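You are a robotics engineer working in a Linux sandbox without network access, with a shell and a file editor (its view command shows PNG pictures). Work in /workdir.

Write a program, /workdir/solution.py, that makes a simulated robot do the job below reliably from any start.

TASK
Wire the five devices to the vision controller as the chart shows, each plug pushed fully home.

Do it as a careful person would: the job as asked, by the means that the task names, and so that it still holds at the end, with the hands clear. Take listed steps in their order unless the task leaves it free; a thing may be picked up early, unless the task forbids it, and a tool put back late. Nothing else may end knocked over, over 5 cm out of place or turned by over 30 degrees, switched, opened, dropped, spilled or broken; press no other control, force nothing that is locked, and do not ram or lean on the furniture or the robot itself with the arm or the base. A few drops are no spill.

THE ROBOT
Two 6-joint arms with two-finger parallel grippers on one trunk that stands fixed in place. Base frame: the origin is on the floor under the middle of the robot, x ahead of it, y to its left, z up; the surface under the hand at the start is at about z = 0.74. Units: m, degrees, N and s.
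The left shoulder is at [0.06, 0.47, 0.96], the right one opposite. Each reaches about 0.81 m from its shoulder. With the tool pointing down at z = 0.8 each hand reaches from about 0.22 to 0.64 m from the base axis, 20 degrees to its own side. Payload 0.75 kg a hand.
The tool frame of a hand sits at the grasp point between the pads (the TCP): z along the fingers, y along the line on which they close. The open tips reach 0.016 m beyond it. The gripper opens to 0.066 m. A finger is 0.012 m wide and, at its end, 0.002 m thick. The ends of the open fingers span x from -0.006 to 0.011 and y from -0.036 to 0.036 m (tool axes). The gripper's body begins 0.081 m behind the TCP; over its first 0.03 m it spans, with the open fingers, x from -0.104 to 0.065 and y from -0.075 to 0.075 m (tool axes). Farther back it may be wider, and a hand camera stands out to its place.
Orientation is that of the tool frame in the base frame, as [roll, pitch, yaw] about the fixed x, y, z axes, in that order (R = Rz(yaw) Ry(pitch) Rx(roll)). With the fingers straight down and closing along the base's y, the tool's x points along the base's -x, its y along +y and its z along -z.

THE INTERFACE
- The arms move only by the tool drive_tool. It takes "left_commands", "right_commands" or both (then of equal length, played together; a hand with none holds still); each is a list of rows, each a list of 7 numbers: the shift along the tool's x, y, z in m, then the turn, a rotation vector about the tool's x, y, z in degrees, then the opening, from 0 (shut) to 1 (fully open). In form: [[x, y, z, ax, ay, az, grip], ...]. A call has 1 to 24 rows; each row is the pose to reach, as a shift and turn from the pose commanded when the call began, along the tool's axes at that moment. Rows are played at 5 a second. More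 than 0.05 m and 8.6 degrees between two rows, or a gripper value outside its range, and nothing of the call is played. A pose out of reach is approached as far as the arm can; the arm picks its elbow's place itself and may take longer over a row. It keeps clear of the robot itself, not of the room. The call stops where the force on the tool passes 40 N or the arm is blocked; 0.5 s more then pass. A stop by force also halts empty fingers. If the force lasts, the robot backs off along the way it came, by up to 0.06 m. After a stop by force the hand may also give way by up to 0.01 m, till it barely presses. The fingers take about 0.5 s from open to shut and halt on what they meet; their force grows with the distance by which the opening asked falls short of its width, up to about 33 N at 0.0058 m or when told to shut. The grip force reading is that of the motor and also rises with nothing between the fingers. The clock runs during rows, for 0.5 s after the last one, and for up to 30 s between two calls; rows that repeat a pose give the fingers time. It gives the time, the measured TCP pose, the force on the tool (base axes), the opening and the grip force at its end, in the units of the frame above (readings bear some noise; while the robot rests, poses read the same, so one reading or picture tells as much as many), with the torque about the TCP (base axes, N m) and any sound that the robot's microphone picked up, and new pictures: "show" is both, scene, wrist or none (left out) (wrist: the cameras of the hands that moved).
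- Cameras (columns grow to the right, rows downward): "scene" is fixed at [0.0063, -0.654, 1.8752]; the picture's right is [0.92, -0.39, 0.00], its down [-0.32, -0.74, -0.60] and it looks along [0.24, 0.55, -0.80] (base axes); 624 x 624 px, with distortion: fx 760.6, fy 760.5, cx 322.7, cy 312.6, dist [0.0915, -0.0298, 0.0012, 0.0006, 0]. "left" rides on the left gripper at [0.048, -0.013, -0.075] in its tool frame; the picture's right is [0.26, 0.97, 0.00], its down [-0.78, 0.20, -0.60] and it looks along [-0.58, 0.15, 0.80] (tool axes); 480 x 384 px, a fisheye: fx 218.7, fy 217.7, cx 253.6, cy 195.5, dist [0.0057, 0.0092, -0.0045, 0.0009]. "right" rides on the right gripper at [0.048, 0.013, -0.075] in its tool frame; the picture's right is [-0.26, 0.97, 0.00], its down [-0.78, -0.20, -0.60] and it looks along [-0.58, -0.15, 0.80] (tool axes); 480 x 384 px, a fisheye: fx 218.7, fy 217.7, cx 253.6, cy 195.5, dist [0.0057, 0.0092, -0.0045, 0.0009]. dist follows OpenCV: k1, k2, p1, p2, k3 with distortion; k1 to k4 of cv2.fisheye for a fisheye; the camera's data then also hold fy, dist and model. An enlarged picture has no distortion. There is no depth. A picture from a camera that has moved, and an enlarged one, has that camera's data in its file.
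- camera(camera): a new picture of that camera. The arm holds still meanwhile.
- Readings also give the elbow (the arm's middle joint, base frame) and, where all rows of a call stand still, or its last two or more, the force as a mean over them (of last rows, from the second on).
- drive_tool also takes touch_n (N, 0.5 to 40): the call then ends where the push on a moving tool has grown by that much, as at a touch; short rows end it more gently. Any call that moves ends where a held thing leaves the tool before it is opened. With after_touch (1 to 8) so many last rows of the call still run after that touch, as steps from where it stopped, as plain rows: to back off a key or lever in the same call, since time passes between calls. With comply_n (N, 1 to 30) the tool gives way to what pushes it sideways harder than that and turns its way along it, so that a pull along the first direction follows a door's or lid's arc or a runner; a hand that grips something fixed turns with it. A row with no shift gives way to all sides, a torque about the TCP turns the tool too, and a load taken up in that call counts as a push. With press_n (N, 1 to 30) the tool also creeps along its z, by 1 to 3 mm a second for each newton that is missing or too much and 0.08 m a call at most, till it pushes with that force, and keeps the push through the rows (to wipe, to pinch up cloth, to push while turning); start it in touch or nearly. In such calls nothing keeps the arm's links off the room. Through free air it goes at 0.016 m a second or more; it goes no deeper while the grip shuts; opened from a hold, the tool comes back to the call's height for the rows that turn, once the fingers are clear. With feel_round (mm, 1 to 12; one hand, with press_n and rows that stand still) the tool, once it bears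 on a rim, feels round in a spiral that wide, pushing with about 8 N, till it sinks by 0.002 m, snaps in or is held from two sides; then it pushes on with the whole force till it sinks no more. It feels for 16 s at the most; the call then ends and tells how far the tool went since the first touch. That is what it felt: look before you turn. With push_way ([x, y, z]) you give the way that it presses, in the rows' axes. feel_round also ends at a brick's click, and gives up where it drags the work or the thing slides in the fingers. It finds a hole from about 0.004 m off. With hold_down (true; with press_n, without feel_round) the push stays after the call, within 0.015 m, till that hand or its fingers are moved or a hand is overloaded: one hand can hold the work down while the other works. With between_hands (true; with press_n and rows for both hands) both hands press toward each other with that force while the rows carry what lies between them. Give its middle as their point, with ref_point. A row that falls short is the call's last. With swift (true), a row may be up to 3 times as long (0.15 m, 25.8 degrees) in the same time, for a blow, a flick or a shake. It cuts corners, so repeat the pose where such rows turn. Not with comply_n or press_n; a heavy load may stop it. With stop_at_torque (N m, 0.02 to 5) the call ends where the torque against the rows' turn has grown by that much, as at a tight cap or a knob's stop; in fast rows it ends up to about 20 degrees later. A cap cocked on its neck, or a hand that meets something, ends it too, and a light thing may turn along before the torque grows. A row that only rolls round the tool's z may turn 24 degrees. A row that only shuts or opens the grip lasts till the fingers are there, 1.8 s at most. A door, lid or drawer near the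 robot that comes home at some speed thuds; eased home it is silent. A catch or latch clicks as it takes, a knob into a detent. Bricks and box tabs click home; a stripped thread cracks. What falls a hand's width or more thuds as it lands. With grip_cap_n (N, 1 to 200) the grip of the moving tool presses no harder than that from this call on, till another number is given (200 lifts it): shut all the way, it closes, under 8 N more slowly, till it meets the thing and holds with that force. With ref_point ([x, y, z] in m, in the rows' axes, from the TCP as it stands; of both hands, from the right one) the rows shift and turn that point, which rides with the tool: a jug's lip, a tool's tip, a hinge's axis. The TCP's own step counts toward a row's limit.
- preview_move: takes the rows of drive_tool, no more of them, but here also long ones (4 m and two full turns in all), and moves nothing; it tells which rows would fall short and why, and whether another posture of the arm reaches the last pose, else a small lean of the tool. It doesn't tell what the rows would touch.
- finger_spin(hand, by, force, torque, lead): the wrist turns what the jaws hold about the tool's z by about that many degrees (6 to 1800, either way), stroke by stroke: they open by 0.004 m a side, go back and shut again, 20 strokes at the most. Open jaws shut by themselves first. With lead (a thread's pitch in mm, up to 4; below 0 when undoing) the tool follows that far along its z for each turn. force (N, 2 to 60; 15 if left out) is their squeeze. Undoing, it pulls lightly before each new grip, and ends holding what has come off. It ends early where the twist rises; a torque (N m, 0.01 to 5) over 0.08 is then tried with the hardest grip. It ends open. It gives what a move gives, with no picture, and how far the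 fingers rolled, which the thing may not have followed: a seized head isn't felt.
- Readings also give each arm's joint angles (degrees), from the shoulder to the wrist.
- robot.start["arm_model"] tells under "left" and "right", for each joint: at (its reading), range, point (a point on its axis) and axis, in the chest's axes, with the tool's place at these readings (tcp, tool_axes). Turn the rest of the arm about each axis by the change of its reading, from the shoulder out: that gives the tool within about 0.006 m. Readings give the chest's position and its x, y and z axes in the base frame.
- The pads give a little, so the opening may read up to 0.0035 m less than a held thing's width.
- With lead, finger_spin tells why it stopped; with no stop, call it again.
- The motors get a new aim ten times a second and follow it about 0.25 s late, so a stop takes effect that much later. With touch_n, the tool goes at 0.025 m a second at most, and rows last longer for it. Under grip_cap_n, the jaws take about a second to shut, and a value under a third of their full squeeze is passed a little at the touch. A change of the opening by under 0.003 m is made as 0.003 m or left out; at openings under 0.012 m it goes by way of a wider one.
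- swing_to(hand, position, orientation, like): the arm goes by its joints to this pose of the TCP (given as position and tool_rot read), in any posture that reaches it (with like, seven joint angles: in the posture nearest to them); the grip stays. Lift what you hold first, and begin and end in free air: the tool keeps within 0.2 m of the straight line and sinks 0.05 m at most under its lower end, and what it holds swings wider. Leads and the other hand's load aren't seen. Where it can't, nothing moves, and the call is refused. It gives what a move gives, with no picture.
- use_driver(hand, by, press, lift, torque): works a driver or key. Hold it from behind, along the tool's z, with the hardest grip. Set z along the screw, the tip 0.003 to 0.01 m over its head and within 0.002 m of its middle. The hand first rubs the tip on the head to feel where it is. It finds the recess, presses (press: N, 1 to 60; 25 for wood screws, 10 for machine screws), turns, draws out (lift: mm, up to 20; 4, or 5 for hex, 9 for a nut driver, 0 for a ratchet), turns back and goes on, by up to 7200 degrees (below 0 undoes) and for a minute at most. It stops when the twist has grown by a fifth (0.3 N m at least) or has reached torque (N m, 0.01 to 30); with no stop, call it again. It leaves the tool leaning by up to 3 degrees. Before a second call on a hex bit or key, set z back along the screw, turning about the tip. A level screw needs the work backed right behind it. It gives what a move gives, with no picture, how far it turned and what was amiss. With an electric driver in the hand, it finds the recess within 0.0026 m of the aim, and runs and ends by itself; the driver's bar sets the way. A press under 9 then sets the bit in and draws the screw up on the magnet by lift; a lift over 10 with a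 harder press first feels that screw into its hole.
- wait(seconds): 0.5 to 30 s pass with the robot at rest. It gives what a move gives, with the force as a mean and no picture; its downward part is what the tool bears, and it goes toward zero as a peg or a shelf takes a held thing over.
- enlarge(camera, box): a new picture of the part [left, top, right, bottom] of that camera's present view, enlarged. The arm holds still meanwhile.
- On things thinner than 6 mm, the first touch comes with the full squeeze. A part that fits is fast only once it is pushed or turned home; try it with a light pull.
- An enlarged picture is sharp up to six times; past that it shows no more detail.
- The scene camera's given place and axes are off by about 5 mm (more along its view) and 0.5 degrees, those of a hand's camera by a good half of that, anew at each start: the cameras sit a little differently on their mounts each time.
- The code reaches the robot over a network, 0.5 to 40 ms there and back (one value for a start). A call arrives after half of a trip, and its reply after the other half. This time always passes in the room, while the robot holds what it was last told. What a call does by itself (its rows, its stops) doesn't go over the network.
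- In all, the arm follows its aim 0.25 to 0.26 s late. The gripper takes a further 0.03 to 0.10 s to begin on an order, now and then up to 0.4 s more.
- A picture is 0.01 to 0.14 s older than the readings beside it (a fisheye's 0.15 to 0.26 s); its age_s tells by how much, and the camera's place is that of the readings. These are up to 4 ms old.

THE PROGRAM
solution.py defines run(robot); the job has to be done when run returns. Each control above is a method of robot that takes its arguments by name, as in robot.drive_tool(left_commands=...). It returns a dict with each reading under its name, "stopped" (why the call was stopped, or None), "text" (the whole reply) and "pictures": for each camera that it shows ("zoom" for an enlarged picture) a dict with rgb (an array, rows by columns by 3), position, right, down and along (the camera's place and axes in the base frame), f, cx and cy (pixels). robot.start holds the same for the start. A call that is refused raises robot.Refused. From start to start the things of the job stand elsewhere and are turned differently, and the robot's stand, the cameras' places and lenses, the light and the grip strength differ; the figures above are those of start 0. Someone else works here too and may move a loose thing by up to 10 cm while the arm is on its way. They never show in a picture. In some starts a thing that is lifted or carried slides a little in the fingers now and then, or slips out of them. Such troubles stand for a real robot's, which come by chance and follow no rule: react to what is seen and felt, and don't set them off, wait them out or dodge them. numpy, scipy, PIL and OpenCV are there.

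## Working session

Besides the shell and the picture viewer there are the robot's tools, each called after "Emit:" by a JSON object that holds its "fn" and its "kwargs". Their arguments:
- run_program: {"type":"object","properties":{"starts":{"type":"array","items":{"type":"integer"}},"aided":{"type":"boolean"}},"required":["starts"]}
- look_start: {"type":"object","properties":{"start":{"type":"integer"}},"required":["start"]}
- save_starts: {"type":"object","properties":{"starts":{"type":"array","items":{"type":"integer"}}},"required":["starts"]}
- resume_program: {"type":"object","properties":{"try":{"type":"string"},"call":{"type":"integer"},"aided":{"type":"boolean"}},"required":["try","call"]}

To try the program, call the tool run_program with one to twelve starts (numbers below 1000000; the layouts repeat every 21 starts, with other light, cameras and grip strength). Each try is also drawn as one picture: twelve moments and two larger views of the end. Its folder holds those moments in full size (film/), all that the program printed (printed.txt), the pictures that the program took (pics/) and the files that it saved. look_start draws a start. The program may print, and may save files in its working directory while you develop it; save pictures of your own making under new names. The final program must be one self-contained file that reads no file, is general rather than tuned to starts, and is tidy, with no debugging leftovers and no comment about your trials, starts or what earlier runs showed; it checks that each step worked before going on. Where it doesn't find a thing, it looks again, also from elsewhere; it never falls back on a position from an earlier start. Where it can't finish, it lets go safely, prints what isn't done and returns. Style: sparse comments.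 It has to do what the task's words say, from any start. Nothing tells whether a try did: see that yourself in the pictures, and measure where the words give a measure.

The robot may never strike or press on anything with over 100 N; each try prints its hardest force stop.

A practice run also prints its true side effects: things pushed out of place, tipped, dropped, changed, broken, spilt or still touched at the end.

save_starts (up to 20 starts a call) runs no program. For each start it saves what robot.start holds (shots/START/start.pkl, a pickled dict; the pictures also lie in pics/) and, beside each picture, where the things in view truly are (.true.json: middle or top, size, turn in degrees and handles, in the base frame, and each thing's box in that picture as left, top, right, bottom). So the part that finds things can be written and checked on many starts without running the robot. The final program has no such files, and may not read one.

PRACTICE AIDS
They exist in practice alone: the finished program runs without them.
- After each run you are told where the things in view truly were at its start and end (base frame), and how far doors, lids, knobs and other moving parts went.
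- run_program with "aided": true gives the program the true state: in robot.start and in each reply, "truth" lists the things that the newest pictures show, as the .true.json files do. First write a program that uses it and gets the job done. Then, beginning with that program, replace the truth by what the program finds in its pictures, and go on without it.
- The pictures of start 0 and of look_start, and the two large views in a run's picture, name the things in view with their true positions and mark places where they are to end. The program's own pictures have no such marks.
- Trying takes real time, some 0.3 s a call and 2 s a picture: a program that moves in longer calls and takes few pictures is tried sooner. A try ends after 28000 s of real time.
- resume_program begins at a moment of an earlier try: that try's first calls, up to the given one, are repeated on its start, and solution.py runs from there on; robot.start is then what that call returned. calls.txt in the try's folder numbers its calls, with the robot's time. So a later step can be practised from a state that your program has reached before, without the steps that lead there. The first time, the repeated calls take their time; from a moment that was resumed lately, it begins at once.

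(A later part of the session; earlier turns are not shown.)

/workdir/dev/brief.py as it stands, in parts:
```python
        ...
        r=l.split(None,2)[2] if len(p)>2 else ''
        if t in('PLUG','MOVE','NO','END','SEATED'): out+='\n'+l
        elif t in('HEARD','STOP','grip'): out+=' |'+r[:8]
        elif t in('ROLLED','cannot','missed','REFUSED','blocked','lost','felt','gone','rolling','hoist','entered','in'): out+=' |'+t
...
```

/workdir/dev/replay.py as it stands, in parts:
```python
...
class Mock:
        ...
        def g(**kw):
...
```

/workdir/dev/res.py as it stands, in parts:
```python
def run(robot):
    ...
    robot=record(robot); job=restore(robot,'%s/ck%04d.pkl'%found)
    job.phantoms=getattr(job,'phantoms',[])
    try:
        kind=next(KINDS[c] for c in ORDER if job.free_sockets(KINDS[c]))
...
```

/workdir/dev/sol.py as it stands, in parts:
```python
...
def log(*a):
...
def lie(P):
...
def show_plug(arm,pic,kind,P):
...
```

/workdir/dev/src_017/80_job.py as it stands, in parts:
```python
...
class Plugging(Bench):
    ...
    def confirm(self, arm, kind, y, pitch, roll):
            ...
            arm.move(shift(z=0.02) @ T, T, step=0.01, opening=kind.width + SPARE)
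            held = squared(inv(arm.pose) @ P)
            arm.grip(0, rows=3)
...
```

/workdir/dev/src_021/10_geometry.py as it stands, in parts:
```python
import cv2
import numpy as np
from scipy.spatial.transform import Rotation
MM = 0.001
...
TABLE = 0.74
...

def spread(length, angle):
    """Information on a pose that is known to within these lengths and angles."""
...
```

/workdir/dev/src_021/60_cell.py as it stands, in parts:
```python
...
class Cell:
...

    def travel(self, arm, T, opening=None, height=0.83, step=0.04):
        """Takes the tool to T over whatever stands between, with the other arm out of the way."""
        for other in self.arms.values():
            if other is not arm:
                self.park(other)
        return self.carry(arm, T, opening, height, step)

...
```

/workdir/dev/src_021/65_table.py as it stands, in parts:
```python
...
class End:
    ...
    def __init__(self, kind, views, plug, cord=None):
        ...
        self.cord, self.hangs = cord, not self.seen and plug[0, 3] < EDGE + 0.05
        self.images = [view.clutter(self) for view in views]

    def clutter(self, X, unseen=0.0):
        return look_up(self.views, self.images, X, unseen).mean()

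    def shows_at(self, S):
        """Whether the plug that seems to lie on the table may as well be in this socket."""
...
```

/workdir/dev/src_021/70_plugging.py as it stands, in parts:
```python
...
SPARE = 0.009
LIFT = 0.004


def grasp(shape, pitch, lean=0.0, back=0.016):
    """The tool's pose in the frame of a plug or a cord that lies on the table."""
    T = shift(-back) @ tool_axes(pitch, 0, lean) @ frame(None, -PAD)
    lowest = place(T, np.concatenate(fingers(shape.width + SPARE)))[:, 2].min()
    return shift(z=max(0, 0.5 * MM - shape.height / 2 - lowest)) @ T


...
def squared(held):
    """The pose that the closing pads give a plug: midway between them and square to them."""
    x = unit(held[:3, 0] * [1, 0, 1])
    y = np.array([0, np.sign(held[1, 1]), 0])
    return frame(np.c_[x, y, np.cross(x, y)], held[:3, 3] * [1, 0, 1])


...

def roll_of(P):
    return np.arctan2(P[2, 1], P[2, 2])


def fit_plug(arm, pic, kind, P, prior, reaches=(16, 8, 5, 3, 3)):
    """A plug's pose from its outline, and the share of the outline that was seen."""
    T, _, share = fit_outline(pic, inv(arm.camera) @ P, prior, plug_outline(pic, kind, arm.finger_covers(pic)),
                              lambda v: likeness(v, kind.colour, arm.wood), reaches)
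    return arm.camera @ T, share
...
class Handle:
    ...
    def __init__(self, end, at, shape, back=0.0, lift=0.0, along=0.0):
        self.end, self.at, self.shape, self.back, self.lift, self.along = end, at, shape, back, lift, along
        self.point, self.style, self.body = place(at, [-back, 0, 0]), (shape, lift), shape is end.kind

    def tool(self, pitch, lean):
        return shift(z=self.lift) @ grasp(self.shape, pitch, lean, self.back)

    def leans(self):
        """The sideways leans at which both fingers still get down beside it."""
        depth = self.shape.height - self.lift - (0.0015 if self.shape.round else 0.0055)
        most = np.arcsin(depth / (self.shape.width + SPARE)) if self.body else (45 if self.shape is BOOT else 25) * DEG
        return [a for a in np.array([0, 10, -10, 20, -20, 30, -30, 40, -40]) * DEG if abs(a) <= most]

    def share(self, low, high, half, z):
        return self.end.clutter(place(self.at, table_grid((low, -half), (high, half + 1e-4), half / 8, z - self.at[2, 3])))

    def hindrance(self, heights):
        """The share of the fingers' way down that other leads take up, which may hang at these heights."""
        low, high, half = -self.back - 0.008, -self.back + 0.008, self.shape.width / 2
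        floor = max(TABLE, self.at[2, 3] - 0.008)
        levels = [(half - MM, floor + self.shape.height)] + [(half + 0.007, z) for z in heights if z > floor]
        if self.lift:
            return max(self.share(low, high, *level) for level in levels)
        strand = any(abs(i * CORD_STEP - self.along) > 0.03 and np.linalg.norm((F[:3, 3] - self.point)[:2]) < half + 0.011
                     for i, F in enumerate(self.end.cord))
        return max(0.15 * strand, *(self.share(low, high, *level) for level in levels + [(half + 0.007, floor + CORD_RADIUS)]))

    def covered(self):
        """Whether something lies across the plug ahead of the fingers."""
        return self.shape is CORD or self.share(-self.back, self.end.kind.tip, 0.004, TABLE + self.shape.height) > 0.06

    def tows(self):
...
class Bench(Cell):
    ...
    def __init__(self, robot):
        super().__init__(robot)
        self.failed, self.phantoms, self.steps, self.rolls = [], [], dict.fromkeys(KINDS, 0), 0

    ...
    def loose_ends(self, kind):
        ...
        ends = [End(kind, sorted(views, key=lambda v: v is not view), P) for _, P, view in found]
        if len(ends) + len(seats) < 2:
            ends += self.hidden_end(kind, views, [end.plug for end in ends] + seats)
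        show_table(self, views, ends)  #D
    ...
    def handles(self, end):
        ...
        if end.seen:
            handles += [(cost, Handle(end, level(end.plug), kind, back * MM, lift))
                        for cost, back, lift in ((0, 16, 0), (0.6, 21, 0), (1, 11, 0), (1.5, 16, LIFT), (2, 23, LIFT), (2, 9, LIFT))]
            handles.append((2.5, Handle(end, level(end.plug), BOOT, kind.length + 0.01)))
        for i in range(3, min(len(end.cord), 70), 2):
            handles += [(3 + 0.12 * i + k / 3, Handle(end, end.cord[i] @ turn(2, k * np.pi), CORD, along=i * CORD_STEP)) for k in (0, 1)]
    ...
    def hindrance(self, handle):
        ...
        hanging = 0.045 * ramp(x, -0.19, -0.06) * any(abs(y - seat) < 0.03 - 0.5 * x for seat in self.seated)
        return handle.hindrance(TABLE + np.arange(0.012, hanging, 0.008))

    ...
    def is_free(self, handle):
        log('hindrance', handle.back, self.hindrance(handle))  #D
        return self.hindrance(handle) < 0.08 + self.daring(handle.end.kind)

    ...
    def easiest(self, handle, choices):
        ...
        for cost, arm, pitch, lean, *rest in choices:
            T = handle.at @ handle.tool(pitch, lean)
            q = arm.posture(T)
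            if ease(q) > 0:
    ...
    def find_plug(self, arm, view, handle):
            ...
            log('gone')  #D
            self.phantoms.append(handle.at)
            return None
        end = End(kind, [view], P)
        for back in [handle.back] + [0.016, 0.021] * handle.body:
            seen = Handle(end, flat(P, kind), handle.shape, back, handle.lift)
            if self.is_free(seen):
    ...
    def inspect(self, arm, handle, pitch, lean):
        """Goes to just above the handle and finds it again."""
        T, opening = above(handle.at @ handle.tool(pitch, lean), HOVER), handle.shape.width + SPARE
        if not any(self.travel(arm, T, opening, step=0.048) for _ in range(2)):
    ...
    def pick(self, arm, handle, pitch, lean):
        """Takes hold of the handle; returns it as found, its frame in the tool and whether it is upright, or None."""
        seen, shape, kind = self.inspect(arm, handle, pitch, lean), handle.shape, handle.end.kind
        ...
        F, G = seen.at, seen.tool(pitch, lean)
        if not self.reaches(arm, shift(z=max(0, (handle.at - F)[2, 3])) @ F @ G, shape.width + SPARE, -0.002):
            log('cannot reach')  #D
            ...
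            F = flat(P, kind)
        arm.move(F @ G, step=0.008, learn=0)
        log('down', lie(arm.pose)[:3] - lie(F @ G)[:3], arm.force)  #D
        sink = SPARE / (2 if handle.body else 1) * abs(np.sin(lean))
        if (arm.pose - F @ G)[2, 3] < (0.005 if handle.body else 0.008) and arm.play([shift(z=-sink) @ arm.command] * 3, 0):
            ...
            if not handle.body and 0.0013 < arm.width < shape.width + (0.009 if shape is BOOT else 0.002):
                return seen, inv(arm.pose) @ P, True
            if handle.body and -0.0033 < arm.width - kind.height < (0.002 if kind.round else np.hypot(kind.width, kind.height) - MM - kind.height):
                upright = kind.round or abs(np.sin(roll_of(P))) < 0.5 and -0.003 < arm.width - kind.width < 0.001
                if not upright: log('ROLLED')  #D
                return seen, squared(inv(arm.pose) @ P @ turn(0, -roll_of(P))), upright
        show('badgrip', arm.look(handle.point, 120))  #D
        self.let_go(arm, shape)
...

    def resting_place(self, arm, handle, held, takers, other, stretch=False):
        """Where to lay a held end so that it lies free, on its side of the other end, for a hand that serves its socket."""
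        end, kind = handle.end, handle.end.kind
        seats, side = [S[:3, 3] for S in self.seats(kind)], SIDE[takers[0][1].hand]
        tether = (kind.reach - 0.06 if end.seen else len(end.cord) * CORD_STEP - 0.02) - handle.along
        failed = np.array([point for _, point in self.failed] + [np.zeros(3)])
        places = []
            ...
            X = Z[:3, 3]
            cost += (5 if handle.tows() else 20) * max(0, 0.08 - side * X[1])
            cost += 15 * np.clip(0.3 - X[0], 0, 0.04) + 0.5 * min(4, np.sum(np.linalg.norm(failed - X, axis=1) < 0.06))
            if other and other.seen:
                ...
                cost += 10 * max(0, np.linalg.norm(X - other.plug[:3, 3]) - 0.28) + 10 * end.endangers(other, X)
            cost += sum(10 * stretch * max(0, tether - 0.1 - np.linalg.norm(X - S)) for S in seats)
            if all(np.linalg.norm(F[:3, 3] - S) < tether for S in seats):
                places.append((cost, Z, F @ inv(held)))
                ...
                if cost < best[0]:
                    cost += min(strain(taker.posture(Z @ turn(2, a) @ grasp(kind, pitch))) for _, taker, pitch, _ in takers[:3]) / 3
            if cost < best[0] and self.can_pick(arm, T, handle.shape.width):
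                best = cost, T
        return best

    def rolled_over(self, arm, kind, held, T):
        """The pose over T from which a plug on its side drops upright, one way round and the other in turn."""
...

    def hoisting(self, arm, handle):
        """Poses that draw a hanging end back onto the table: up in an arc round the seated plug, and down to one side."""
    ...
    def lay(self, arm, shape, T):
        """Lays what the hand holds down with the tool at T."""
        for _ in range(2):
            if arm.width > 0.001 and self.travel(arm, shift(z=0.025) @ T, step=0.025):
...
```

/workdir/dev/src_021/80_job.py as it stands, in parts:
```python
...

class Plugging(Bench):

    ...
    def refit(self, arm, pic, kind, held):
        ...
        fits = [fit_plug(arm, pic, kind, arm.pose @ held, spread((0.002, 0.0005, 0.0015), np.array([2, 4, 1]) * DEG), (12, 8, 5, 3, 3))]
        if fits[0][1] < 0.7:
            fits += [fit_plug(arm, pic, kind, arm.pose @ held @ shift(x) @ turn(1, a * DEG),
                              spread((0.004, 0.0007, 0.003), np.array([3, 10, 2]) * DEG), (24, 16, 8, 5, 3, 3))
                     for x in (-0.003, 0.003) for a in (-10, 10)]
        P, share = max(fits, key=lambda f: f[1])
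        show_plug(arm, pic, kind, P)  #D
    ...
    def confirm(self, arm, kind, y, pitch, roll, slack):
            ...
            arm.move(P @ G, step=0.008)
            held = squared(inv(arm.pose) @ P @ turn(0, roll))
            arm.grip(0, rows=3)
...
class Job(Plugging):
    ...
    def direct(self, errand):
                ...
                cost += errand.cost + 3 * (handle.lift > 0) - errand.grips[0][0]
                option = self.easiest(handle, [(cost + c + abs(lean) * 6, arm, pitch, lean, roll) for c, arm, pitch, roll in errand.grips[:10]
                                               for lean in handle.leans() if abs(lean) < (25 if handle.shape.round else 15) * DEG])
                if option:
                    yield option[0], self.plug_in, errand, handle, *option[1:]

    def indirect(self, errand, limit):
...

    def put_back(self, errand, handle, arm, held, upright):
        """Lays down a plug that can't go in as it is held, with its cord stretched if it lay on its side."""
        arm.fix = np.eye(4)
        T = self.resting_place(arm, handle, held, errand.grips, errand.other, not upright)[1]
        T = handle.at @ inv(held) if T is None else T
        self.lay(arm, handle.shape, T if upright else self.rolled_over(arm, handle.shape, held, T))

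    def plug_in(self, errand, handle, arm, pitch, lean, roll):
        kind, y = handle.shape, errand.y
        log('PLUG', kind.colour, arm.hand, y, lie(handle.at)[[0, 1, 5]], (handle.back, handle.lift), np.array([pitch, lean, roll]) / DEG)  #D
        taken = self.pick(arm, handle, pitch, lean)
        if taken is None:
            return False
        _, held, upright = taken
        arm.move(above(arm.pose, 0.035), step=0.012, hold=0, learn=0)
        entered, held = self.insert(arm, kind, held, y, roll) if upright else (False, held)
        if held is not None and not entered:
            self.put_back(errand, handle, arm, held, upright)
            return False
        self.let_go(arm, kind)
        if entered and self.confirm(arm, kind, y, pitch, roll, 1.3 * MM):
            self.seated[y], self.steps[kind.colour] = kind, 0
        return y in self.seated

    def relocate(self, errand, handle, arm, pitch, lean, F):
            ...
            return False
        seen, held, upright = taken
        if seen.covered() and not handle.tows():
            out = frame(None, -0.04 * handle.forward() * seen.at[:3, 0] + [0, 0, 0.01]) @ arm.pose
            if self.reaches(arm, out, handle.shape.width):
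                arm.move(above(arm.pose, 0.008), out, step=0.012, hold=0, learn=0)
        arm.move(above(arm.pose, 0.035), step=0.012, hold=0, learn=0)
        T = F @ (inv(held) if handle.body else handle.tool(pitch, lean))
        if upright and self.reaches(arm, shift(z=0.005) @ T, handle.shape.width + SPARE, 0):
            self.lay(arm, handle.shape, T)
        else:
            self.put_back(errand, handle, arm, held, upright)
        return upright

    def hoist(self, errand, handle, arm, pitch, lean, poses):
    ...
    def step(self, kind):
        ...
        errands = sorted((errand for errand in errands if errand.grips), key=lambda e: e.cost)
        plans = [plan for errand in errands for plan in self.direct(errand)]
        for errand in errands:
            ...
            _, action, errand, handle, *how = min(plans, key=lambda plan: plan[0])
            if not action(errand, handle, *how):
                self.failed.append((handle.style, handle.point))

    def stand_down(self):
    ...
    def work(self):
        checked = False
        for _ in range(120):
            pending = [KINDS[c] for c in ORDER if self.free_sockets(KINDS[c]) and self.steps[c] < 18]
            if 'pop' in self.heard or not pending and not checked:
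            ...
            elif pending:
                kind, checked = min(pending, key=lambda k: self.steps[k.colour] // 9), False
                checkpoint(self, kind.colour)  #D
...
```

```bash
cd /workdir && python3 - <<'EOF'
import re
def sub(path, *pairs):
    s=open(path).read()
    for a,b in pairs:
        assert s.count(a)==1,(path,s.count(a),a[:70])
        s=s.replace(a,b)
    open(path,'w').write(s)

sub('src/10_geometry.py',
("import cv2\n","from itertools import product\n\nimport cv2\n"),
("""def spread(length, angle):""",'''def roll_of(T):
    """The roll of a thing that is the same either way up."""
    return wrap(2 * np.arctan2(T[2, 1], T[2, 2])) / 2


def spread(length, angle):'''))

sub('src/65_table.py',
("""        self.images = [view.clutter(self) for view in views]
""","""        self.images = [view.clutter(self) for view in views]
        self.roll, self.close_up = 0.0 if kind.round else roll_of(plug), self
"""))

sub('src/70_plugging.py',
('''LIFT = 0.004
''','''LIFT = 0.004
FRONT = 0.005
ROLLED = 15 * DEG
'''),
('''def grasp(shape, pitch, lean=0.0, back=0.016):
    """The tool's pose in the frame of a plug or a cord that lies on the table."""
    T = shift(-back) @ tool_axes(pitch, 0, lean) @ frame(None, -PAD)
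    lowest = place(T, np.concatenate(fingers(shape.width + SPARE)))[:, 2].min()
    return shift(z=max(0, 0.5 * MM - shape.height / 2 - lowest)) @ T
''','''def stature(shape, roll):
    return shape.height * abs(np.cos(roll)) + shape.width * abs(np.sin(roll))


def grasp(shape, pitch, lean=0.0, back=0.016, roll=0.0):
    """The tool's pose in the level frame of a plug or a cord that lies on the table."""
    T = shift(-back) @ tool_axes(pitch, 0, lean) @ frame(None, -PAD)
    lowest = place(T, np.concatenate(fingers(shape.width + SPARE)))[:, 2].min()
    return shift(z=max(0, 0.5 * MM - stature(shape, roll) / 2 - lowest)) @ T
'''),
('''    x = unit(held[:3, 0] * [1, 0, 1])
    y = np.array([0, np.sign(held[1, 1]), 0])
    return frame(np.c_[x, y, np.cross(x, y)], held[:3, 3] * [1, 0, 1])
''','''    x, y = unit(held[:3, 0] * [1, 0, 1]), [0, 1, 0]
    return frame(np.c_[x, y, np.cross(x, y)], held[:3, 3] * [1, 0, 1])


def roll_in_hand(kind, held, width):
    """The roll of a plug between the pads, from its pose before they closed and from their width."""
    roll = -wrap(2 * np.arctan2(held[1, 2], held[1, 1])) / 2
    if kind.round or abs(roll) < 30 * DEG and -0.003 < width - kind.width < 0.001:
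        return 0.0
    if width < kind.height + 0.5 * MM:
        return np.pi / 2
    return np.copysign(max(abs(roll), 20 * DEG), roll)
'''),
('''def roll_of(P):
    return np.arctan2(P[2, 1], P[2, 2])


def fit_plug(arm, pic, kind, P, prior, reaches=(16, 8, 5, 3, 3)):
    """A plug's pose from its outline, and the share of the outline that was seen."""
    T, _, share = fit_outline(pic, inv(arm.camera) @ P, prior, plug_outline(pic, kind, arm.finger_covers(pic)),
''','''def fit_plug(arm, pic, kind, P, prior, reaches=(16, 8, 5, 3, 3), covers=()):
    """A plug's pose from its outline, and the share of the outline that was seen."""
    T, _, share = fit_outline(pic, inv(arm.camera) @ P, prior, plug_outline(pic, kind, [*arm.finger_covers(pic), *covers]),
'''),
('''        self.point, self.style, self.body = place(at, [-back, 0, 0]), (shape, lift), shape is end.kind

    def tool(self, pitch, lean):
        return shift(z=self.lift) @ grasp(self.shape, pitch, lean, self.back)
''','''        self.point, self.style, self.body = place(at, [-back, 0, 0]), (shape, lift), shape is end.kind
        self.near = end if shape is CORD else end.close_up
        self.roll = self.near.roll * self.body

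    def tool(self, pitch, lean):
        return shift(z=self.lift) @ grasp(self.shape, pitch, lean, self.back, self.roll)

    def pose(self, pitch, lean):
        """The tool's pose in the room, where nothing lies lower than on the table."""
        return shift(z=max(0, TABLE + self.shape.height / 2 - self.at[2, 3])) @ self.at @ self.tool(pitch, lean)
'''),
('''        return [a for a in np.array([0, 10, -10, 20, -20, 30, -30, 40, -40]) * DEG if abs(a) <= most]

    def share(self, low, high, half, z):
        return self.end.clutter(place(self.at, table_grid((low, -half), (high, half + 1e-4), half / 8, z - self.at[2, 3])))

    def hindrance(self, heights):
        """The share of the fingers' way down that other leads take up, which may hang at these heights."""
        low, high, half = -self.back - 0.008, -self.back + 0.008, self.shape.width / 2
        floor = max(TABLE, self.at[2, 3] - 0.008)
        levels = [(half - MM, floor + self.shape.height)] + [(half + 0.007, z) for z in heights if z > floor]
        if self.lift:
            return max(self.share(low, high, *level) for level in levels)
        strand = any(abs(i * CORD_STEP - self.along) > 0.03 and np.linalg.norm((F[:3, 3] - self.point)[:2]) < half + 0.011
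                     for i, F in enumerate(self.end.cord))
        return max(0.15 * strand, *(self.share(low, high, *level) for level in levels + [(half + 0.007, floor + CORD_RADIUS)]))

    def covered(self):
        """Whether something lies across the plug ahead of the fingers."""
        return self.shape is CORD or self.share(-self.back, self.end.kind.tip, 0.004, TABLE + self.shape.height) > 0.06
''','''        return [a for a in np.arange(-40, 41, 10) * DEG if abs(a) <= most or self.body and abs(np.sin(2 * (a - self.roll))) < 0.35]

    def hindrance(self):
        """The share of the place for the fingers that other leads take up."""
        half, floor = self.shape.width / 2, max(TABLE, self.at[2, 3] - 0.008)
        span = -self.back - 0.008, -self.back + 0.008
        across = self.near.share(self.at, span, half - MM, floor + self.shape.height)
        if self.lift:
            return across
        strand = any(abs(i * CORD_STEP - self.along) > 0.03 and np.linalg.norm((F[:3, 3] - self.point)[:2]) < half + 0.011
                     for i, F in enumerate(self.near.cord))
        return max(across, 0.15 * strand, self.near.share(self.at, span, half + 0.007, floor + CORD_RADIUS))

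    def overhang(self, z):
        """The same for cords that hang at this height, which only a view from high above can tell."""
        at = self.at if self.shape is CORD else self.end.plug
        return self.end.share(at, (-self.back - 0.008, -self.back + 0.008), self.shape.width / 2 + 0.007, z)

    def covered(self):
        """Whether something lies across the plug ahead of the fingers."""
        return self.shape is CORD or self.near.share(self.at, (-self.back, self.end.kind.tip), 0.004, TABLE + self.shape.height) > 0.06
'''),
("self.failed, self.phantoms, self.steps, self.rolls = [], [], dict.fromkeys(KINDS, 0), 0",
 "self.failed, self.phantoms, self.close_ups, self.steps = [], [], [], dict.fromkeys(KINDS, 0)"),
('''        if len(ends) + len(seats) < 2:
''','''        for end, (P, close_up) in product(ends, self.close_ups):
            if close_up.kind is kind and apart(P, end.plug, kind) < 0.008:
                end.close_up = close_up
        if len(ends) + len(seats) < 2:
'''),
('''            handles += [(cost, Handle(end, level(end.plug), kind, back * MM, lift))
                        for cost, back, lift in ((0, 16, 0), (0.6, 21, 0), (1, 11, 0), (1.5, 16, LIFT), (2, 23, LIFT), (2, 9, LIFT))]
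            handles.append((2.5, Handle(end, level(end.plug), BOOT, kind.length + 0.01)))
''','''            at = flat(end.close_up.plug, kind)
            handles += [(cost, Handle(end, at, kind, back, lift)) for cost, back, lift in (
                (0, 0.016, 0), (0.6, 0.021, 0), (1, 0.011, 0), (1.5, FRONT, 0), (1.5, 0.016, LIFT), (2, 0.023, LIFT), (2, FRONT, LIFT))]
            handles.append((2.5, Handle(end, at, BOOT, kind.length + 0.009)))
'''),
("        return handle.hindrance(TABLE + np.arange(0.012, hanging, 0.008))",
 "        return max([handle.hindrance()] + [handle.overhang(TABLE + z) for z in np.arange(0.012, hanging, 0.008)])"),
('''        log('hindrance', handle.back, self.hindrance(handle))  #D
        return self.hindrance(handle) < 0.08 + self.daring(handle.end.kind)''',
'''        log('hindrance', handle.back, handle.hindrance())  #D
        return handle.hindrance() < 0.08 + self.daring(handle.end.kind)'''),
('''            T = handle.at @ handle.tool(pitch, lean)
            q = arm.posture(T)''','''            T = handle.pose(pitch, lean)
            q = arm.posture(T)'''),
('''            self.phantoms.append(handle.at)
            return None
        end = End(kind, [view], P)
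        for back in [handle.back] + [0.016, 0.021] * handle.body:
''','''            self.phantoms.append(handle.end.plug)
            return None
        end = End(kind, [view], P)
        self.close_ups.append((handle.end.plug, end))
        if abs(np.sin(end.roll - handle.near.roll)) > np.sin(ROLLED):
            log('ROLLED', end.roll / DEG)  #D
            return None
        for back in [handle.back] + [0.016, 0.021] * (handle.body and handle.back > FRONT):
'''),
("        T, opening = above(handle.at @ handle.tool(pitch, lean), HOVER), handle.shape.width + SPARE",
 "        T, opening = above(handle.pose(pitch, lean), HOVER), handle.shape.width + SPARE"),
('''returns it as found, its frame in the tool and whether it is upright, or None."""''',
 '''returns it as found, its frame in the tool and the plug's roll in that frame, or None."""'''),
("        if not self.reaches(arm, shift(z=max(0, (handle.at - F)[2, 3])) @ F @ G, shape.width + SPARE, -0.002):",
 "        if not self.reaches(arm, seen.pose(pitch, lean), shape.width + SPARE, -0.002):"),
('''        arm.move(F @ G, step=0.008, learn=0)
''','''        arm.move(F @ G, step=0.008, learn=0)
        self.close_ups = []
'''),
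('''                return seen, inv(arm.pose) @ P, True
''','''                return seen, inv(arm.pose) @ P, 0.0
'''),
('''                upright = kind.round or abs(np.sin(roll_of(P))) < 0.5 and -0.003 < arm.width - kind.width < 0.001
                if not upright: log('ROLLED')  #D
                return seen, squared(inv(arm.pose) @ P @ turn(0, -roll_of(P))), upright
''','''                log('inhand', roll_in_hand(kind, inv(arm.pose) @ P, arm.width) / DEG)  #D
                return seen, squared(inv(arm.pose) @ P), roll_in_hand(kind, inv(arm.pose) @ P, arm.width)
'''),
("    def resting_place(self, arm, handle, held, takers, other, stretch=False):",
 "    def resting_place(self, arm, handle, held, takers, other):"),
('''        seats, side = [S[:3, 3] for S in self.seats(kind)], SIDE[takers[0][1].hand]
''','''        seats, side = [S[:3, 3] for S in self.seats(kind)], SIDE[takers[0][1].hand]
        helper = self.partner(takers[0][1]) if abs(end.close_up.roll) > ROLLED and not handle.tows() else None
'''),
('''            cost += (5 if handle.tows() else 20) * max(0, 0.08 - side * X[1])
''','''            cost += 20 * abs(X[1]) if helper else (5 if handle.tows() else 20) * max(0, 0.08 - side * X[1])
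'''),
('''            cost += sum(10 * stretch * max(0, tether - 0.1 - np.linalg.norm(X - S)) for S in seats)
''',''),
('''                    cost += min(strain(taker.posture(Z @ turn(2, a) @ grasp(kind, pitch))) for _, taker, pitch, _ in takers[:3]) / 3
''','''                    cost += min(strain(taker.posture(Z @ turn(2, a) @ grasp(kind, pitch))) for _, taker, pitch, _ in takers[:3]) / 3
                    cost += strain(helper.posture(Z @ turn(2, a) @ grasp(kind, -15 * DEG, 0, FRONT))) / 2 if helper else 0
'''),
('''        """Lays what the hand holds down with the tool at T."""
''','''        """Lays what the hand holds down with the tool at T; a cord is let go clear of the table."""
        T = shift(z=0.006 if shape in (CORD, BOOT) else 0) @ T
'''),
)
s=open('src/70_plugging.py').read()
a=s.index("    def rolled_over("); b=s.index("    def hoisting(")
open('src/70_plugging.py','w').write(s[:a]+s[b:])

sub('src/65_table.py',
('''    def shows_at(self, S):''','''    def share(self, F, span, half, z):
        """The clutter at height z in a strip along the x of the level frame F."""
        return self.clutter(place(F, table_grid((span[0], -half), (span[1], half + 1e-4), half / 8, z - F[2, 3])))

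    def shows_at(self, S):'''))

sub('src/60_cell.py',
('''    def travel(self, arm, T, opening=None, height=0.83, step=0.04):
        """Takes the tool to T over whatever stands between, with the other arm out of the way."""
        for other in self.arms.values():
            if other is not arm:
                self.park(other)
''','''    def partner(self, arm):
        return next(other for other in self.arms.values() if other is not arm)

    def travel(self, arm, T, opening=None, height=0.83, step=0.04):
        """Takes the tool to T over whatever stands between, with the other arm out of the way."""
        self.park(self.partner(arm))
'''))

open('src/75_handover.py','w').write('''

# ---------------------------------------------------------------- passing a plug from hand to hand

class Handover(Bench):
    """A plug that its cord holds on its side can't be gripped by its sides on the table, but it can in the air."""

    def meeting_place(self, giver, held, taker, G):
        """The giver's grip, either way up, and the plug's pose at which the taker best comes at it with the grasp G."""
        start, options = giver.pose @ held, []
        holds = [H for H in (held, held @ turn(0, np.pi)) if H[2, 2] > -0.2]
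        for H, yaw, tilt, roll in product(holds, range(-180, 180, 30), (-30, 0, 30), range(-75, 76, 15)):
            R = turn(2, yaw * DEG) @ turn(1, tilt * DEG) @ turn(0, roll * DEG)
            hands = (taker, G), (giver, inv(H))
            if (R @ G)[2, 2] > -0.3 or any((R @ T)[1, 2] * SIDE[arm.hand] > -0.2 for arm, T in hands):
                continue
            for X in product((0.33, 0.39), (-0.06, 0, 0.06), (0.85, 0.89)):
                P = frame(None, X) @ R
                cost = 3 * np.linalg.norm(X - start[:3, 3]) + (abs(yaw) + abs(tilt)) / 150 + (R @ G)[2, 2]
                options.append((cost + sum(strain(arm.posture(P @ T)) for arm, T in hands), H, P))
        for _, H, P in sorted(options, key=lambda o: o[0])[:200]:
            poses = (taker, P @ G), (taker, P @ shift(z=0.1) @ G), (giver, P @ inv(H)), (giver, P @ inv(H) @ shift(z=-0.08))
            if all(self.reaches(arm, T, 0.03, 0.025) for arm, T in poses):
                return H, P
        return held, None

    def find_offered(self, taker, giver, kind, P, held, first):
        """The pose of the plug in the giver's fingers as the taker's camera shows it, or None."""
        pic = taker.look(place(P, kind.middle), 160 if first else 120)

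        def fit(guess, slack):
            covers = [hull(pic, inv(taker.camera) @ guess @ inv(held), finger)[1] for finger in fingers(giver.width)[:2]]
            return fit_plug(taker, pic, kind, guess, spread(0.004, np.array([slack, 5, 5]) * DEG), (20, 12, 8, 5, 3, 3), covers)

        fits = [fit(P, 7)]
        if first and fits[0][1] < 0.8:
            fits += [fit(P @ shift(x, y), 7) for x, y in product(np.arange(-2, 3) * 0.006, repeat=2)]
        Q, share = max(fits, key=lambda f: f[1])
        if share < 0.8:
            Q, share = max([(Q, share)] + [fit(Q @ turn(0, a * DEG), 15) for a in (-25, 25)], key=lambda f: f[1])
        show_plug(taker, pic, kind, Q)  #D
        log('offered', fits[0][1], share, inv(P) @ Q)  #D
        return Q if share > 0.45 else None

    def hand_over(self, giver, held, taker, kind, pitch):
        """Returns the taker's grip on the plug, or None with the giver still holding it."""
        G, opening = grasp(kind, pitch, 0, 0.021), kind.width + SPARE
        held, P = self.meeting_place(giver, held, taker, G)
        if P is None or not self.travel(giver, P @ inv(held), step=0.025) or giver.width < kind.height - 0.004:
            return None
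        log('meet', lie(P), lie(held)[3:])  #D
        P = giver.pose @ held
        clear = P @ shift(z=0.1) @ G
        self.carry(taker, clear, opening, 0.95, 0.048)
        for height in (0.05, 0.022):
            if P is not None and taker.move(P @ shift(z=height) @ G, step=0.015):
                P = self.find_offered(taker, giver, kind, P, held, height > 0.03)
        if P is not None and taker.move(P @ G, step=0.008, learn=0):
            log('down', inv(P @ G) @ taker.pose, taker.force)  #D
            held = squared(inv(taker.pose) @ P)
            taker.grip(0, rows=3)
            log('grip', taker.width * 1000, taker.force, giver.force)  #D
            if -0.003 < taker.width - kind.width < 0.0015:
                giver.grip(opening, rows=2)
                giver.move(giver.pose @ shift(z=-0.08), step=0.015, hold=0, learn=0)
                return held
            taker.grip(opening, rows=2)
        taker.move(clear, step=0.015, hold=0, learn=0)
        return None
''')

sub('src/80_job.py',
("class Plugging(Bench):","class Plugging(Handover):"),
('''        if fits[0][1] < 0.7:
            fits += [fit_plug(arm, pic, kind, arm.pose @ held @ shift(x) @ turn(1, a * DEG),
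                              spread((0.004, 0.0007, 0.003), np.array([3, 10, 2]) * DEG), (24, 16, 8, 5, 3, 3))
                     for x in (-0.003, 0.003) for a in (-10, 10)]
''','''        for angles in ((-10, 10), (-25, 25, -40, 40)):
            if max(share for _, share in fits) < 0.7:
                fits += [fit_plug(arm, pic, kind, arm.pose @ frame(None, PAD) @ turn(1, a * DEG) @ frame(None, -PAD) @ held @ shift(x),
                                  spread((0.004, 0.0007, 0.003), np.array([3, 10, 2]) * DEG), (24, 16, 8, 5, 3, 3))
                         for x in (-0.003, 0.003) for a in angles]
'''),
("            held = squared(inv(arm.pose) @ P @ turn(0, roll))","            held = squared(inv(arm.pose) @ P)"),
('''                option = self.easiest(handle, [(cost + c + abs(lean) * 6, arm, pitch, lean, roll) for c, arm, pitch, roll in errand.grips[:10]
                                               for lean in handle.leans() if abs(lean) < (25 if handle.shape.round else 15) * DEG])
                if option:
                    yield option[0], self.plug_in, errand, handle, *option[1:]
''','''                leans = [a for a in handle.leans() if abs(a - handle.roll) < (25 * DEG if handle.shape.round else ROLLED)]
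                option = self.easiest(handle, [(cost + c + 6 * abs(a - handle.roll) + 2 * abs(handle.roll), arm, pitch, a, roll)
                                               for c, arm, pitch, roll in errand.grips[:10] for a in leans])
                if option:
                    yield option[0], self.plug_in, errand, handle, *option[1:]

    def passed(self, errand):
        """The grasps with which one hand takes a rolled plug by its front to pass it to the other."""
        for cost, handle in errand.handles:
            if handle.back == FRONT and handle.clear and abs(handle.roll) > ROLLED:
                cost += errand.cost - errand.grips[0][0]
                grips = [next(g for g in errand.grips if g[1] is arm) for arm in {g[1].hand: g[1] for g in errand.grips}.values()]
                option = self.easiest(handle, [(cost + c + 2 * abs(np.cos(a - handle.roll)) + 3 * abs(a) + 3 * abs(p + 20 * DEG),
                                                self.partner(taker), p, a, pitch) for c, taker, pitch, _ in grips
                                               for p in np.array([-30, -20, -10]) * DEG for a in handle.leans()])
                if option:
                    yield option[0], self.pass_on, errand, handle, *option[1:]
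'''),
('''    def put_back(self, errand, handle, arm, held, upright):
        """Lays down a plug that can't go in as it is held, with its cord stretched if it lay on its side."""
        arm.fix = np.eye(4)
        T = self.resting_place(arm, handle, held, errand.grips, errand.other, not upright)[1]
        T = handle.at @ inv(held) if T is None else T
        self.lay(arm, handle.shape, T if upright else self.rolled_over(arm, handle.shape, held, T))

''','''    def put_back(self, errand, handle, arm, held, roll=0.0):
        arm.fix = np.eye(4)
        T = self.resting_place(arm, handle, held, errand.grips, errand.other)[1]
        self.lay(arm, handle.shape, shift(z=0.004 * (roll != 0)) @ (handle.at @ inv(held) if T is None else T))

    def lift(self, arm, handle):
        """Raises what the hand holds, first drawing it out from under whatever lies across it."""
        if handle.covered() and not handle.tows():
            out = frame(None, -0.04 * handle.forward() * handle.at[:3, 0] + [0, 0, 0.01]) @ arm.pose
            if self.reaches(arm, out, handle.shape.width):
                arm.move(above(arm.pose, 0.008), out, step=0.012, hold=0, learn=0)
        arm.move(above(arm.pose, 0.035), step=0.012, hold=0, learn=0)

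    def deliver(self, errand, handle, arm, held, pitch, roll):
        kind, y = handle.shape, errand.y
        entered, held = self.insert(arm, kind, held, y, roll)
        if held is not None and not entered:
            self.put_back(errand, handle, arm, held)
            return False
        self.let_go(arm, kind)
        if entered and self.confirm(arm, kind, y, pitch, roll, 1.3 * MM):
            self.seated[y], self.steps[kind.colour] = kind, 0
        return y in self.seated

'''),
('''        _, held, upright = taken
        arm.move(above(arm.pose, 0.035), step=0.012, hold=0, learn=0)
        entered, held = self.insert(arm, kind, held, y, roll) if upright else (False, held)
        if held is not None and not entered:
            self.put_back(errand, handle, arm, held, upright)
            return False
        self.let_go(arm, kind)
        if entered and self.confirm(arm, kind, y, pitch, roll, 1.3 * MM):
            self.seated[y], self.steps[kind.colour] = kind, 0
        return y in self.seated
''','''        _, held, rolled = taken
        if rolled:
            self.let_go(arm, handle.shape)
            return False
        arm.move(above(arm.pose, 0.035), step=0.012, hold=0, learn=0)
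        return self.deliver(errand, handle, arm, held, pitch, roll)

    def pass_on(self, errand, handle, giver, pitch, lean, taker_pitch):
        log('PASS', handle.shape.colour, giver.hand, errand.y, lie(handle.at)[[0, 1, 5]], (handle.back, handle.lift), np.array([pitch, lean, handle.roll, taker_pitch]) / DEG)  #D
        taken, taker = self.pick(giver, handle, pitch, lean), self.partner(giver)
        if taken is None:
            return False
        seen, held, rolled = taken
        self.lift(giver, seen)
        passed = self.hand_over(giver, held @ turn(0, rolled), taker, handle.shape, taker_pitch)
        if passed is None:
            self.put_back(errand, handle, giver, held, rolled)
            return False
        return self.deliver(errand, handle, taker, passed, taker_pitch, 0.0)
'''),
('''        kind, y = handle.shape, errand.y
        log('PLUG', kind.colour, arm.hand, y, lie(handle.at)[[0, 1, 5]], (handle.back, handle.lift), np.array([pitch, lean, roll]) / DEG)  #D
''','''        log('PLUG', handle.shape.colour, arm.hand, errand.y, lie(handle.at)[[0, 1, 5]], (handle.back, handle.lift), np.array([pitch, lean, roll]) / DEG)  #D
'''),
('''        seen, held, upright = taken
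        if seen.covered() and not handle.tows():
            out = frame(None, -0.04 * handle.forward() * seen.at[:3, 0] + [0, 0, 0.01]) @ arm.pose
            if self.reaches(arm, out, handle.shape.width):
                arm.move(above(arm.pose, 0.008), out, step=0.012, hold=0, learn=0)
        arm.move(above(arm.pose, 0.035), step=0.012, hold=0, learn=0)
        T = F @ (inv(held) if handle.body else handle.tool(pitch, lean))
        if upright and self.reaches(arm, shift(z=0.005) @ T, handle.shape.width + SPARE, 0):
            self.lay(arm, handle.shape, T)
        else:
            self.put_back(errand, handle, arm, held, upright)
        return upright
''','''        seen, held, rolled = taken
        self.lift(arm, handle if handle.shape is CORD else seen)
        T = shift(z=0.004 * (rolled != 0)) @ F @ (inv(held) if handle.body else handle.tool(pitch, lean))
        if self.reaches(arm, shift(z=0.005) @ T, handle.shape.width + SPARE, 0):
            self.lay(arm, handle.shape, T)
        else:
            self.put_back(errand, handle, arm, held, rolled)
        return True
'''),
("        plans = [plan for errand in errands for plan in self.direct(errand)]",
 "        plans = [plan for errand in errands for plan in (*self.direct(errand), *self.passed(errand))]"),
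('''            if not action(errand, handle, *how):
                self.failed.append((handle.style, handle.point))
''','''            known, blind = len(self.close_ups), handle.near is handle.end
            # A first close look that only changes the plan isn't a failure.
            if not action(errand, handle, *how) and not (blind and len(self.close_ups) > known):
                self.failed.append((handle.style, handle.point))
'''),
("for _ in range(120):","for _ in range(150):"),
("self.steps[c] < 18]","self.steps[c] < 24]"),
("self.steps[k.colour] // 9)","self.steps[k.colour] // 12)"),
)
sub('dev/res.py',("    job.phantoms=getattr(job,'phantoms',[])\n","    job.phantoms=getattr(job,'phantoms',[]); job.close_ups=[]; job.failed=[]; job.steps=dict.fromkeys(job.steps,0)\n"))
sub('dev/brief.py',("if t in('PLUG','MOVE',","if t in('PLUG','PASS','MOVE',"),("elif t in('HEARD','STOP','grip'):","elif t in('HEARD','STOP','grip','offered','ROLLED') or t=='inhand' and r!='0':"))
EOF
python3 build.py dev/res.py && cat dev/t22.py; python3 -c "
import sys; sys.path.insert(0,'dev')
from util import *
for r,n in (('021_start17',646),('021_start18',481),('021_start8',331),('021_start11',300),('021_start7',230)): print(r,ckbefore(r,n))"; python3 dev/brief.py 021_start11 200 420 | cut -c1-130;  python3 dev/brief.py 021_start7 150 330 | cut -c1-130; python3 dev/brief.py 021_start18 380 530 | cut -c1-130
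```

```text
from replay import *
import sol,re
def stop(*a,**k): raise Stop
for a in sys.argv[2:]:
    s,n=a.split(':'); run=sys.argv[1]+'_start'+s; ck=ckbefore(run,int(n))
    col=[l.split()[2] for l in open(rundir(run)+'/log.txt') if l.startswith('%d CHECKPOINT'%ck)][0]
    job=setup(run,ck); job.pick=stop; t=time.time(); L=[]
    sol.log=lambda *a:L.append(' '.join(map(fmt,a)))
    try: job.step(KINDS[col])
    except Stop: pass
    print(a,'%.0fs'%(time.time()-t),' || '.join(re.sub(r'(-?\d{2,})\.\d+',r'\1',l) for l in L if l.split()[0] in('PLUG','MOVE','NO','errands')))
021_start17 642
021_start18 477
021_start8 327
021_start11 288
021_start7 225
021_start11 |felt |entered |gap 0.919 -4.5 |gap 0 0.0 |gap 0 0.0 |gap 0 0.0
242 PLUG red left 0.022 [370 -113 -120] (0.016, 0) [30 10 0] |11 |snap
274 PLUG blue right -0.11 [344 -89 -110] (0.016, 0) [25 0 -0] |19
293 PLUG blue right -0.11 [286 -72 180] (0.016, 0) [25 0 -0] |22 | |rolling |right st
311 PLUG blue right -0.11 [329 -106 -140] (0.016, 0) [30 10 -0] |22 | |rolling
330 MOVE blue right -0.33 [287 -8.8 40] (0.016, 0) [10 0] to [330 -15 22] |10 | |rolling
345 PLUG blue right -0.33 [313 -3.3 20] (0.016, 0) [20 0 -0] |11 | |rolling
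366 PLUG blue right -0.33 [317 21 10] (0.016, 0) [20 0 -0] |10 | |rolling
389 PLUG blue right -0.33 [329 -20 -20] (0.016, 0) [20 0 -0] |11 | |rolling
412 PLUG blue right -0.11 [288 -74 80] (0.016, 0) [20 0 -0] |22 |
021_start7 |snap
174 PLUG red left 0.28 [301 55 70] (0.016, 0) [20 0 0] |11 |snap
206 MOVE blue left -0.33 [401 -3.1 -70] (0.016, 0) [20 0] to [360 -90 -78] |blocked
212 MOVE blue right -0.11 [445 -112 -100] (0.016, 0) [0 0] to [420 -180 -101] |22 | |rolling
234 PLUG blue right -0.11 [297 -203 90] (0.016, 0) [30 0 -0] |10 | |rolling
256 PLUG blue right -0.33 [287 -172 100] (0.016, 0) [20 0 -0] |10 | |rolling
277 PLUG blue right -0.11 [329 -162 90] (0.016, 0) [30 0 -0] |10 | |rolling
298 PLUG blue right -0.11 [318 -114 100] (0.016, 0) [30 0 -0] |10 | |rolling
319 PLUG blue right -0.11 [311 -56 90] (0.016, 0) [25 0 -0] |10 | |rolling
021_start18
380 MOVE green right 0.375 [202 -80 100] (0.038, 0.0) [10 30] to [285 45 78] |6.2
395 PLUG green left 0.375 [209 -55 150] (0.016, 0) [20 10 0] |14 |entered |gap 0.962 -3.8 |snap
446 PLUG green left 0.066 [249 41 -160] (0.016, 0) [30 0 0] |12 | |rolling |thud
465 MOVE green left 0.066 [228 85 -133] tow 0.125 [10 -10] to [390 315 -117] |3.3
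481 PLUG green left 0.066 [359 174 -70] (0.016, 0) [35 0 0] |13 | |rolling
497 PLUG green left 0.066 [293 160 -110] (0.016, 0) [30 0 0] |13 | |rolling
515 PLUG green left 0.066 [416 102 -50] (0.016, 0) [20 0 0] |13 | |rolling
```

```bash
cd /workdir && printf "021_start17 642\n021_start18 477\n021_start8 327\n021_start11 288\n021_start7 225\n" > dev/resume.txt && cd dev && timeout 250 python3 t22.py 021 17:646 18:481 11:293 16:150 16:311 2>&1 | tail
```

```text
Traceback (most recent call last):
  File "/workdir/dev/t22.py", line 9, in <module>
    try: job.step(KINDS[col])
         ~~~~~~~~^^^^^^^^^^^^
  File "/workdir/dev/sol.py", line 1926, in step
    ends = self.loose_ends(kind)
  File "/workdir/dev/sol.py", line 1267, in loose_ends
    for end, (P, close_up) in product(ends, self.close_ups):
                                            ^^^^^^^^^^^^^^
AttributeError: 'Job' object has no attribute 'close_ups'
```

Emit:
{"fn": "resume_program", "kwargs": {"try": "runs/021_start17", "call": 642}}

```text
start 17: the program ran to its end; ended at 1205 s after 75 calls; force stops 1, the hardest at 40 N; side effects: none; picture: runs/022_start17/film.png
truly, at the start (base frame, m): green lead middle [0.349, -0.229, 0.743]; green plug middle [0.232, -0.084, 0.747], turned 33.0 degrees; green plug middle [0.274, -0.072, 0.747], turned 33.0 degrees; red lead middle [0.472, -0.291, 0.744]; red plug middle [0.434, -0.132, 0.746], turned 20.0 degrees; red plug middle [0.478, -0.129, 0.746], turned 20.0 degrees; yellow lead middle [0.32, 0.139, 0.747]; yellow plug middle [0.222, 0.006, 0.746], turned 154.0 degrees; yellow plug middle [0.268, 0.002, 0.748], turned 150.0 degrees; white lead middle [0.35, 0.153, 0.746]; white plug middle [0.354, 0.013, 0.746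], turned -172.0 degrees; white plug middle [0.391, 0.033, 0.746], turned -170.0 degrees; blue lead middle [0.359, 0.225, 0.745]; blue plug middle [0.278, 0.086, 0.747], turned 162.0 degrees; blue plug middle [0.323, 0.078, 0.746], turned 159.0 degrees
truly, at the end (base frame, m): green lead middle [0.431, 0.183, 0.755]; green plug middle [0.503, 0.066, 0.782], turned -90.0 degrees; green plug middle [0.503, 0.375, 0.782], turned -90.0 degrees; red lead middle [0.498, 0.098, 0.77]; red plug middle [0.5, 0.021, 0.783], turned -86.0 degrees; red plug middle [0.501, 0.28, 0.782], turned -90.0 degrees; yellow lead middle [0.424, 0.028, 0.761]; yellow plug middle [0.503, -0.022, 0.782], turned -91.0 degrees; yellow plug middle [0.503, 0.188, 0.782], turned -90.0 degrees; white lead middle [0.421, -0.088, 0.766]; white plug middle [0.501, -0.194, 0.782], turned -94.0 degrees; white plug middle [0.501, -0.067, 0.782], turned -89.0 degrees; blue lead middle [0.449, -0.186, 0.769]; blue plug middle [0.501, -0.33, 0.782], turned -90.0 degrees; blue plug middle [0.501, -0.11, 0.782], turned 88.0 degrees
```

```bash
cd /workdir && grep -v option runs/022_start17/log.txt | cut -c1-170 | head -70; python3 dev/vv.py 022 5 17:640-720; grep -n "phantoms" dev/replay.py
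```

```text
642 CHECKPOINT white
646 ends white 0.73 (True, '[337.4 -202.7 -80.0]', 33)
646 errands (-0.066, 0.0) 0.2p 0.8p 4.7p
646 PLUG white right -0.066 [337.4 -202.7 -80.0] (0.016, 0) [30.0 0.0 -0.0]
648 lying [0.4, 0.86] 0.857 [334.3 -204.1 744.7 91.8 5.5 -82.5]
648 ROLLED -88.2
648 CHECKPOINT white
652 ends white 0.75 (True, '[337.4 -202.3 -80.0]', 33)
652 errands (-0.066, 0.0) 6.9r
652 MOVE white right -0.066 [334.3 -204.2 -82.5] (0.016, 0) [20.0 0.0] to [268.9 3.4 175.4]
654 lying [0.35, 0.9] 0.896 [334.7 -203.1 746.1 91.5 6.7 -82.8]
654 hindrance 0.016 0
656 lying [0.39, 0.75] 0.749 [334.3 -202.2 746.4 90.8 9.5 -83.0]
657 down [-0.5 0.2 -0.7] [-2.3 -2.7 2.2]
658 grip 11
658 inhand 90
662 lay [288.7 1.8 760.8 180.0 29.4 -4.6] 10.7
664 CHECKPOINT white
669 ends white 0.62 (True, '[353.1 0.3 30.0]', 42)
669 errands (-0.066, 0.0) 0.2p 0.8p 4.7p
669 PLUG white right -0.066 [353.1 0.3 30.0] (0.016, 0) [30.0 0.0 -0.0]
671 lying [0.44, 0.8] 0.863 [351.1 0.8 748.6 77.8 -2.7 30.4]
671 ROLLED 77.8
671 CHECKPOINT white
675 ends white 0.62 (True, '[353.1 0.7 30.0]', 42)
675 errands (-0.066, 0.0) 2.3p 2.8p
675 PASS white left -0.066 [351.1 0.8 30.4] (0.005, 0) [-20.0 -10.0 77.8 30.0]
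677 lying [0.26, 0.82] 0.926 [351.0 -0.0 746.9 80.3 -0.7 30.8]
677 hindrance 0.005 0
679 lying [0.47, 0.52] 0.97 [349.6 1.5 747.5 70.3 -0.3 30.6]
680 down [0.6 -2.1 2.4] [-2.2 2.7 2.7]
681 grip 11
681 inhand 90
683 meet [330.0 0.0 890.0 15.0 0.0 0.0] [-90.0 20.3 -180.0]
686 offered 0.397 0.892 [5.4 1.0 3.9 1.3 -0.7 2.0]
688 offered 0.976 0.976 [-1.7 0.8 1.5 -0.7 0.6 0.3]
689 down [-8.9 -0.3 -2.4 0.1 -0.7 0.9] [-2.9 -7.8 6.6]
690 grip 16.8 [-2.4 -7.1 5.0] [1.8 1.0 -7.4]
696 face 6 [0.2 -0.0 0.7]
696 held 0.907 [3.2 0.2 -1.5 -0.7 1.5 0.3]
697 near [-13.8 2.5 2.1 0.3 -0.1 0.2] F [-3.2 -3.5 1.8] w 16.8
698 face 6 [0.2 -0.1 0.5]
698 held 0.882 [0.3 -0.0 -0.2 -0.1 -0.2 0.2]
699 at [-5.3 0.1 -0.1 -0.2 0.0 0.0] F [-5.4 -6.0 0.8] w 16.8
700 face 6 [-0.1 0.4 -0.2]
700 held 0.835 [0.1 0.0 0.0 0.1 -0.2 0.0]
701 at [-2.9 -0.5 0.3 0.1 0.1 -0.1] F [-5.6 -6.1 2.2] w 16.8
702 at [-3.7 1.3 -0.3 -0.3 -0.0 0.4] F [-4.6 -6.5 1.7] w 16.8
703 at [-3.2 -0.2 0.2 0.1 -0.4 0.0] F [-4.0 -5.9 0.4] w 16.8
704 touch [-0.1 1.1 0.0 0.3 0.3 0.1] F [-7.6 -7.3 1.2] w 16.8
705 touch [0.4 1.0 -0.1 -0.3 0.5 -0.3] F [-12.1 -8.4 3.9] w 16.8
706 touch [0.6 1.0 -0.3 -0.4 0.6 -0.1] F [-15.5 -11.0 6.3] w 16.8
707 HEARD snap
707 felt [8.8 -0.2 0.0 -0.7 2.0 1.5] F [-2.2 -2.1 1.7] w 16.8
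708 anchored [8.8 -0.4 -0.0 -0.6 2.3 1.2] F [-5.9 -7.0 -3.3] w 16.8
709 push 6 [9.2 -0.1 0.2 -0.3 0.7 -0.5] [-9.1 0.9 5.4]
710 relax [9.0 -0.3 0.1] [-6.3 -2.4 -0.4]
713 gap 16 0.946 [-0.2 -0.3 -0.0 1.2 0.8 1.5]
713 SEATED 10
717 END real 335 cpu 27.1
12
24:    job.phantoms=getattr(job,'phantoms',[])
```

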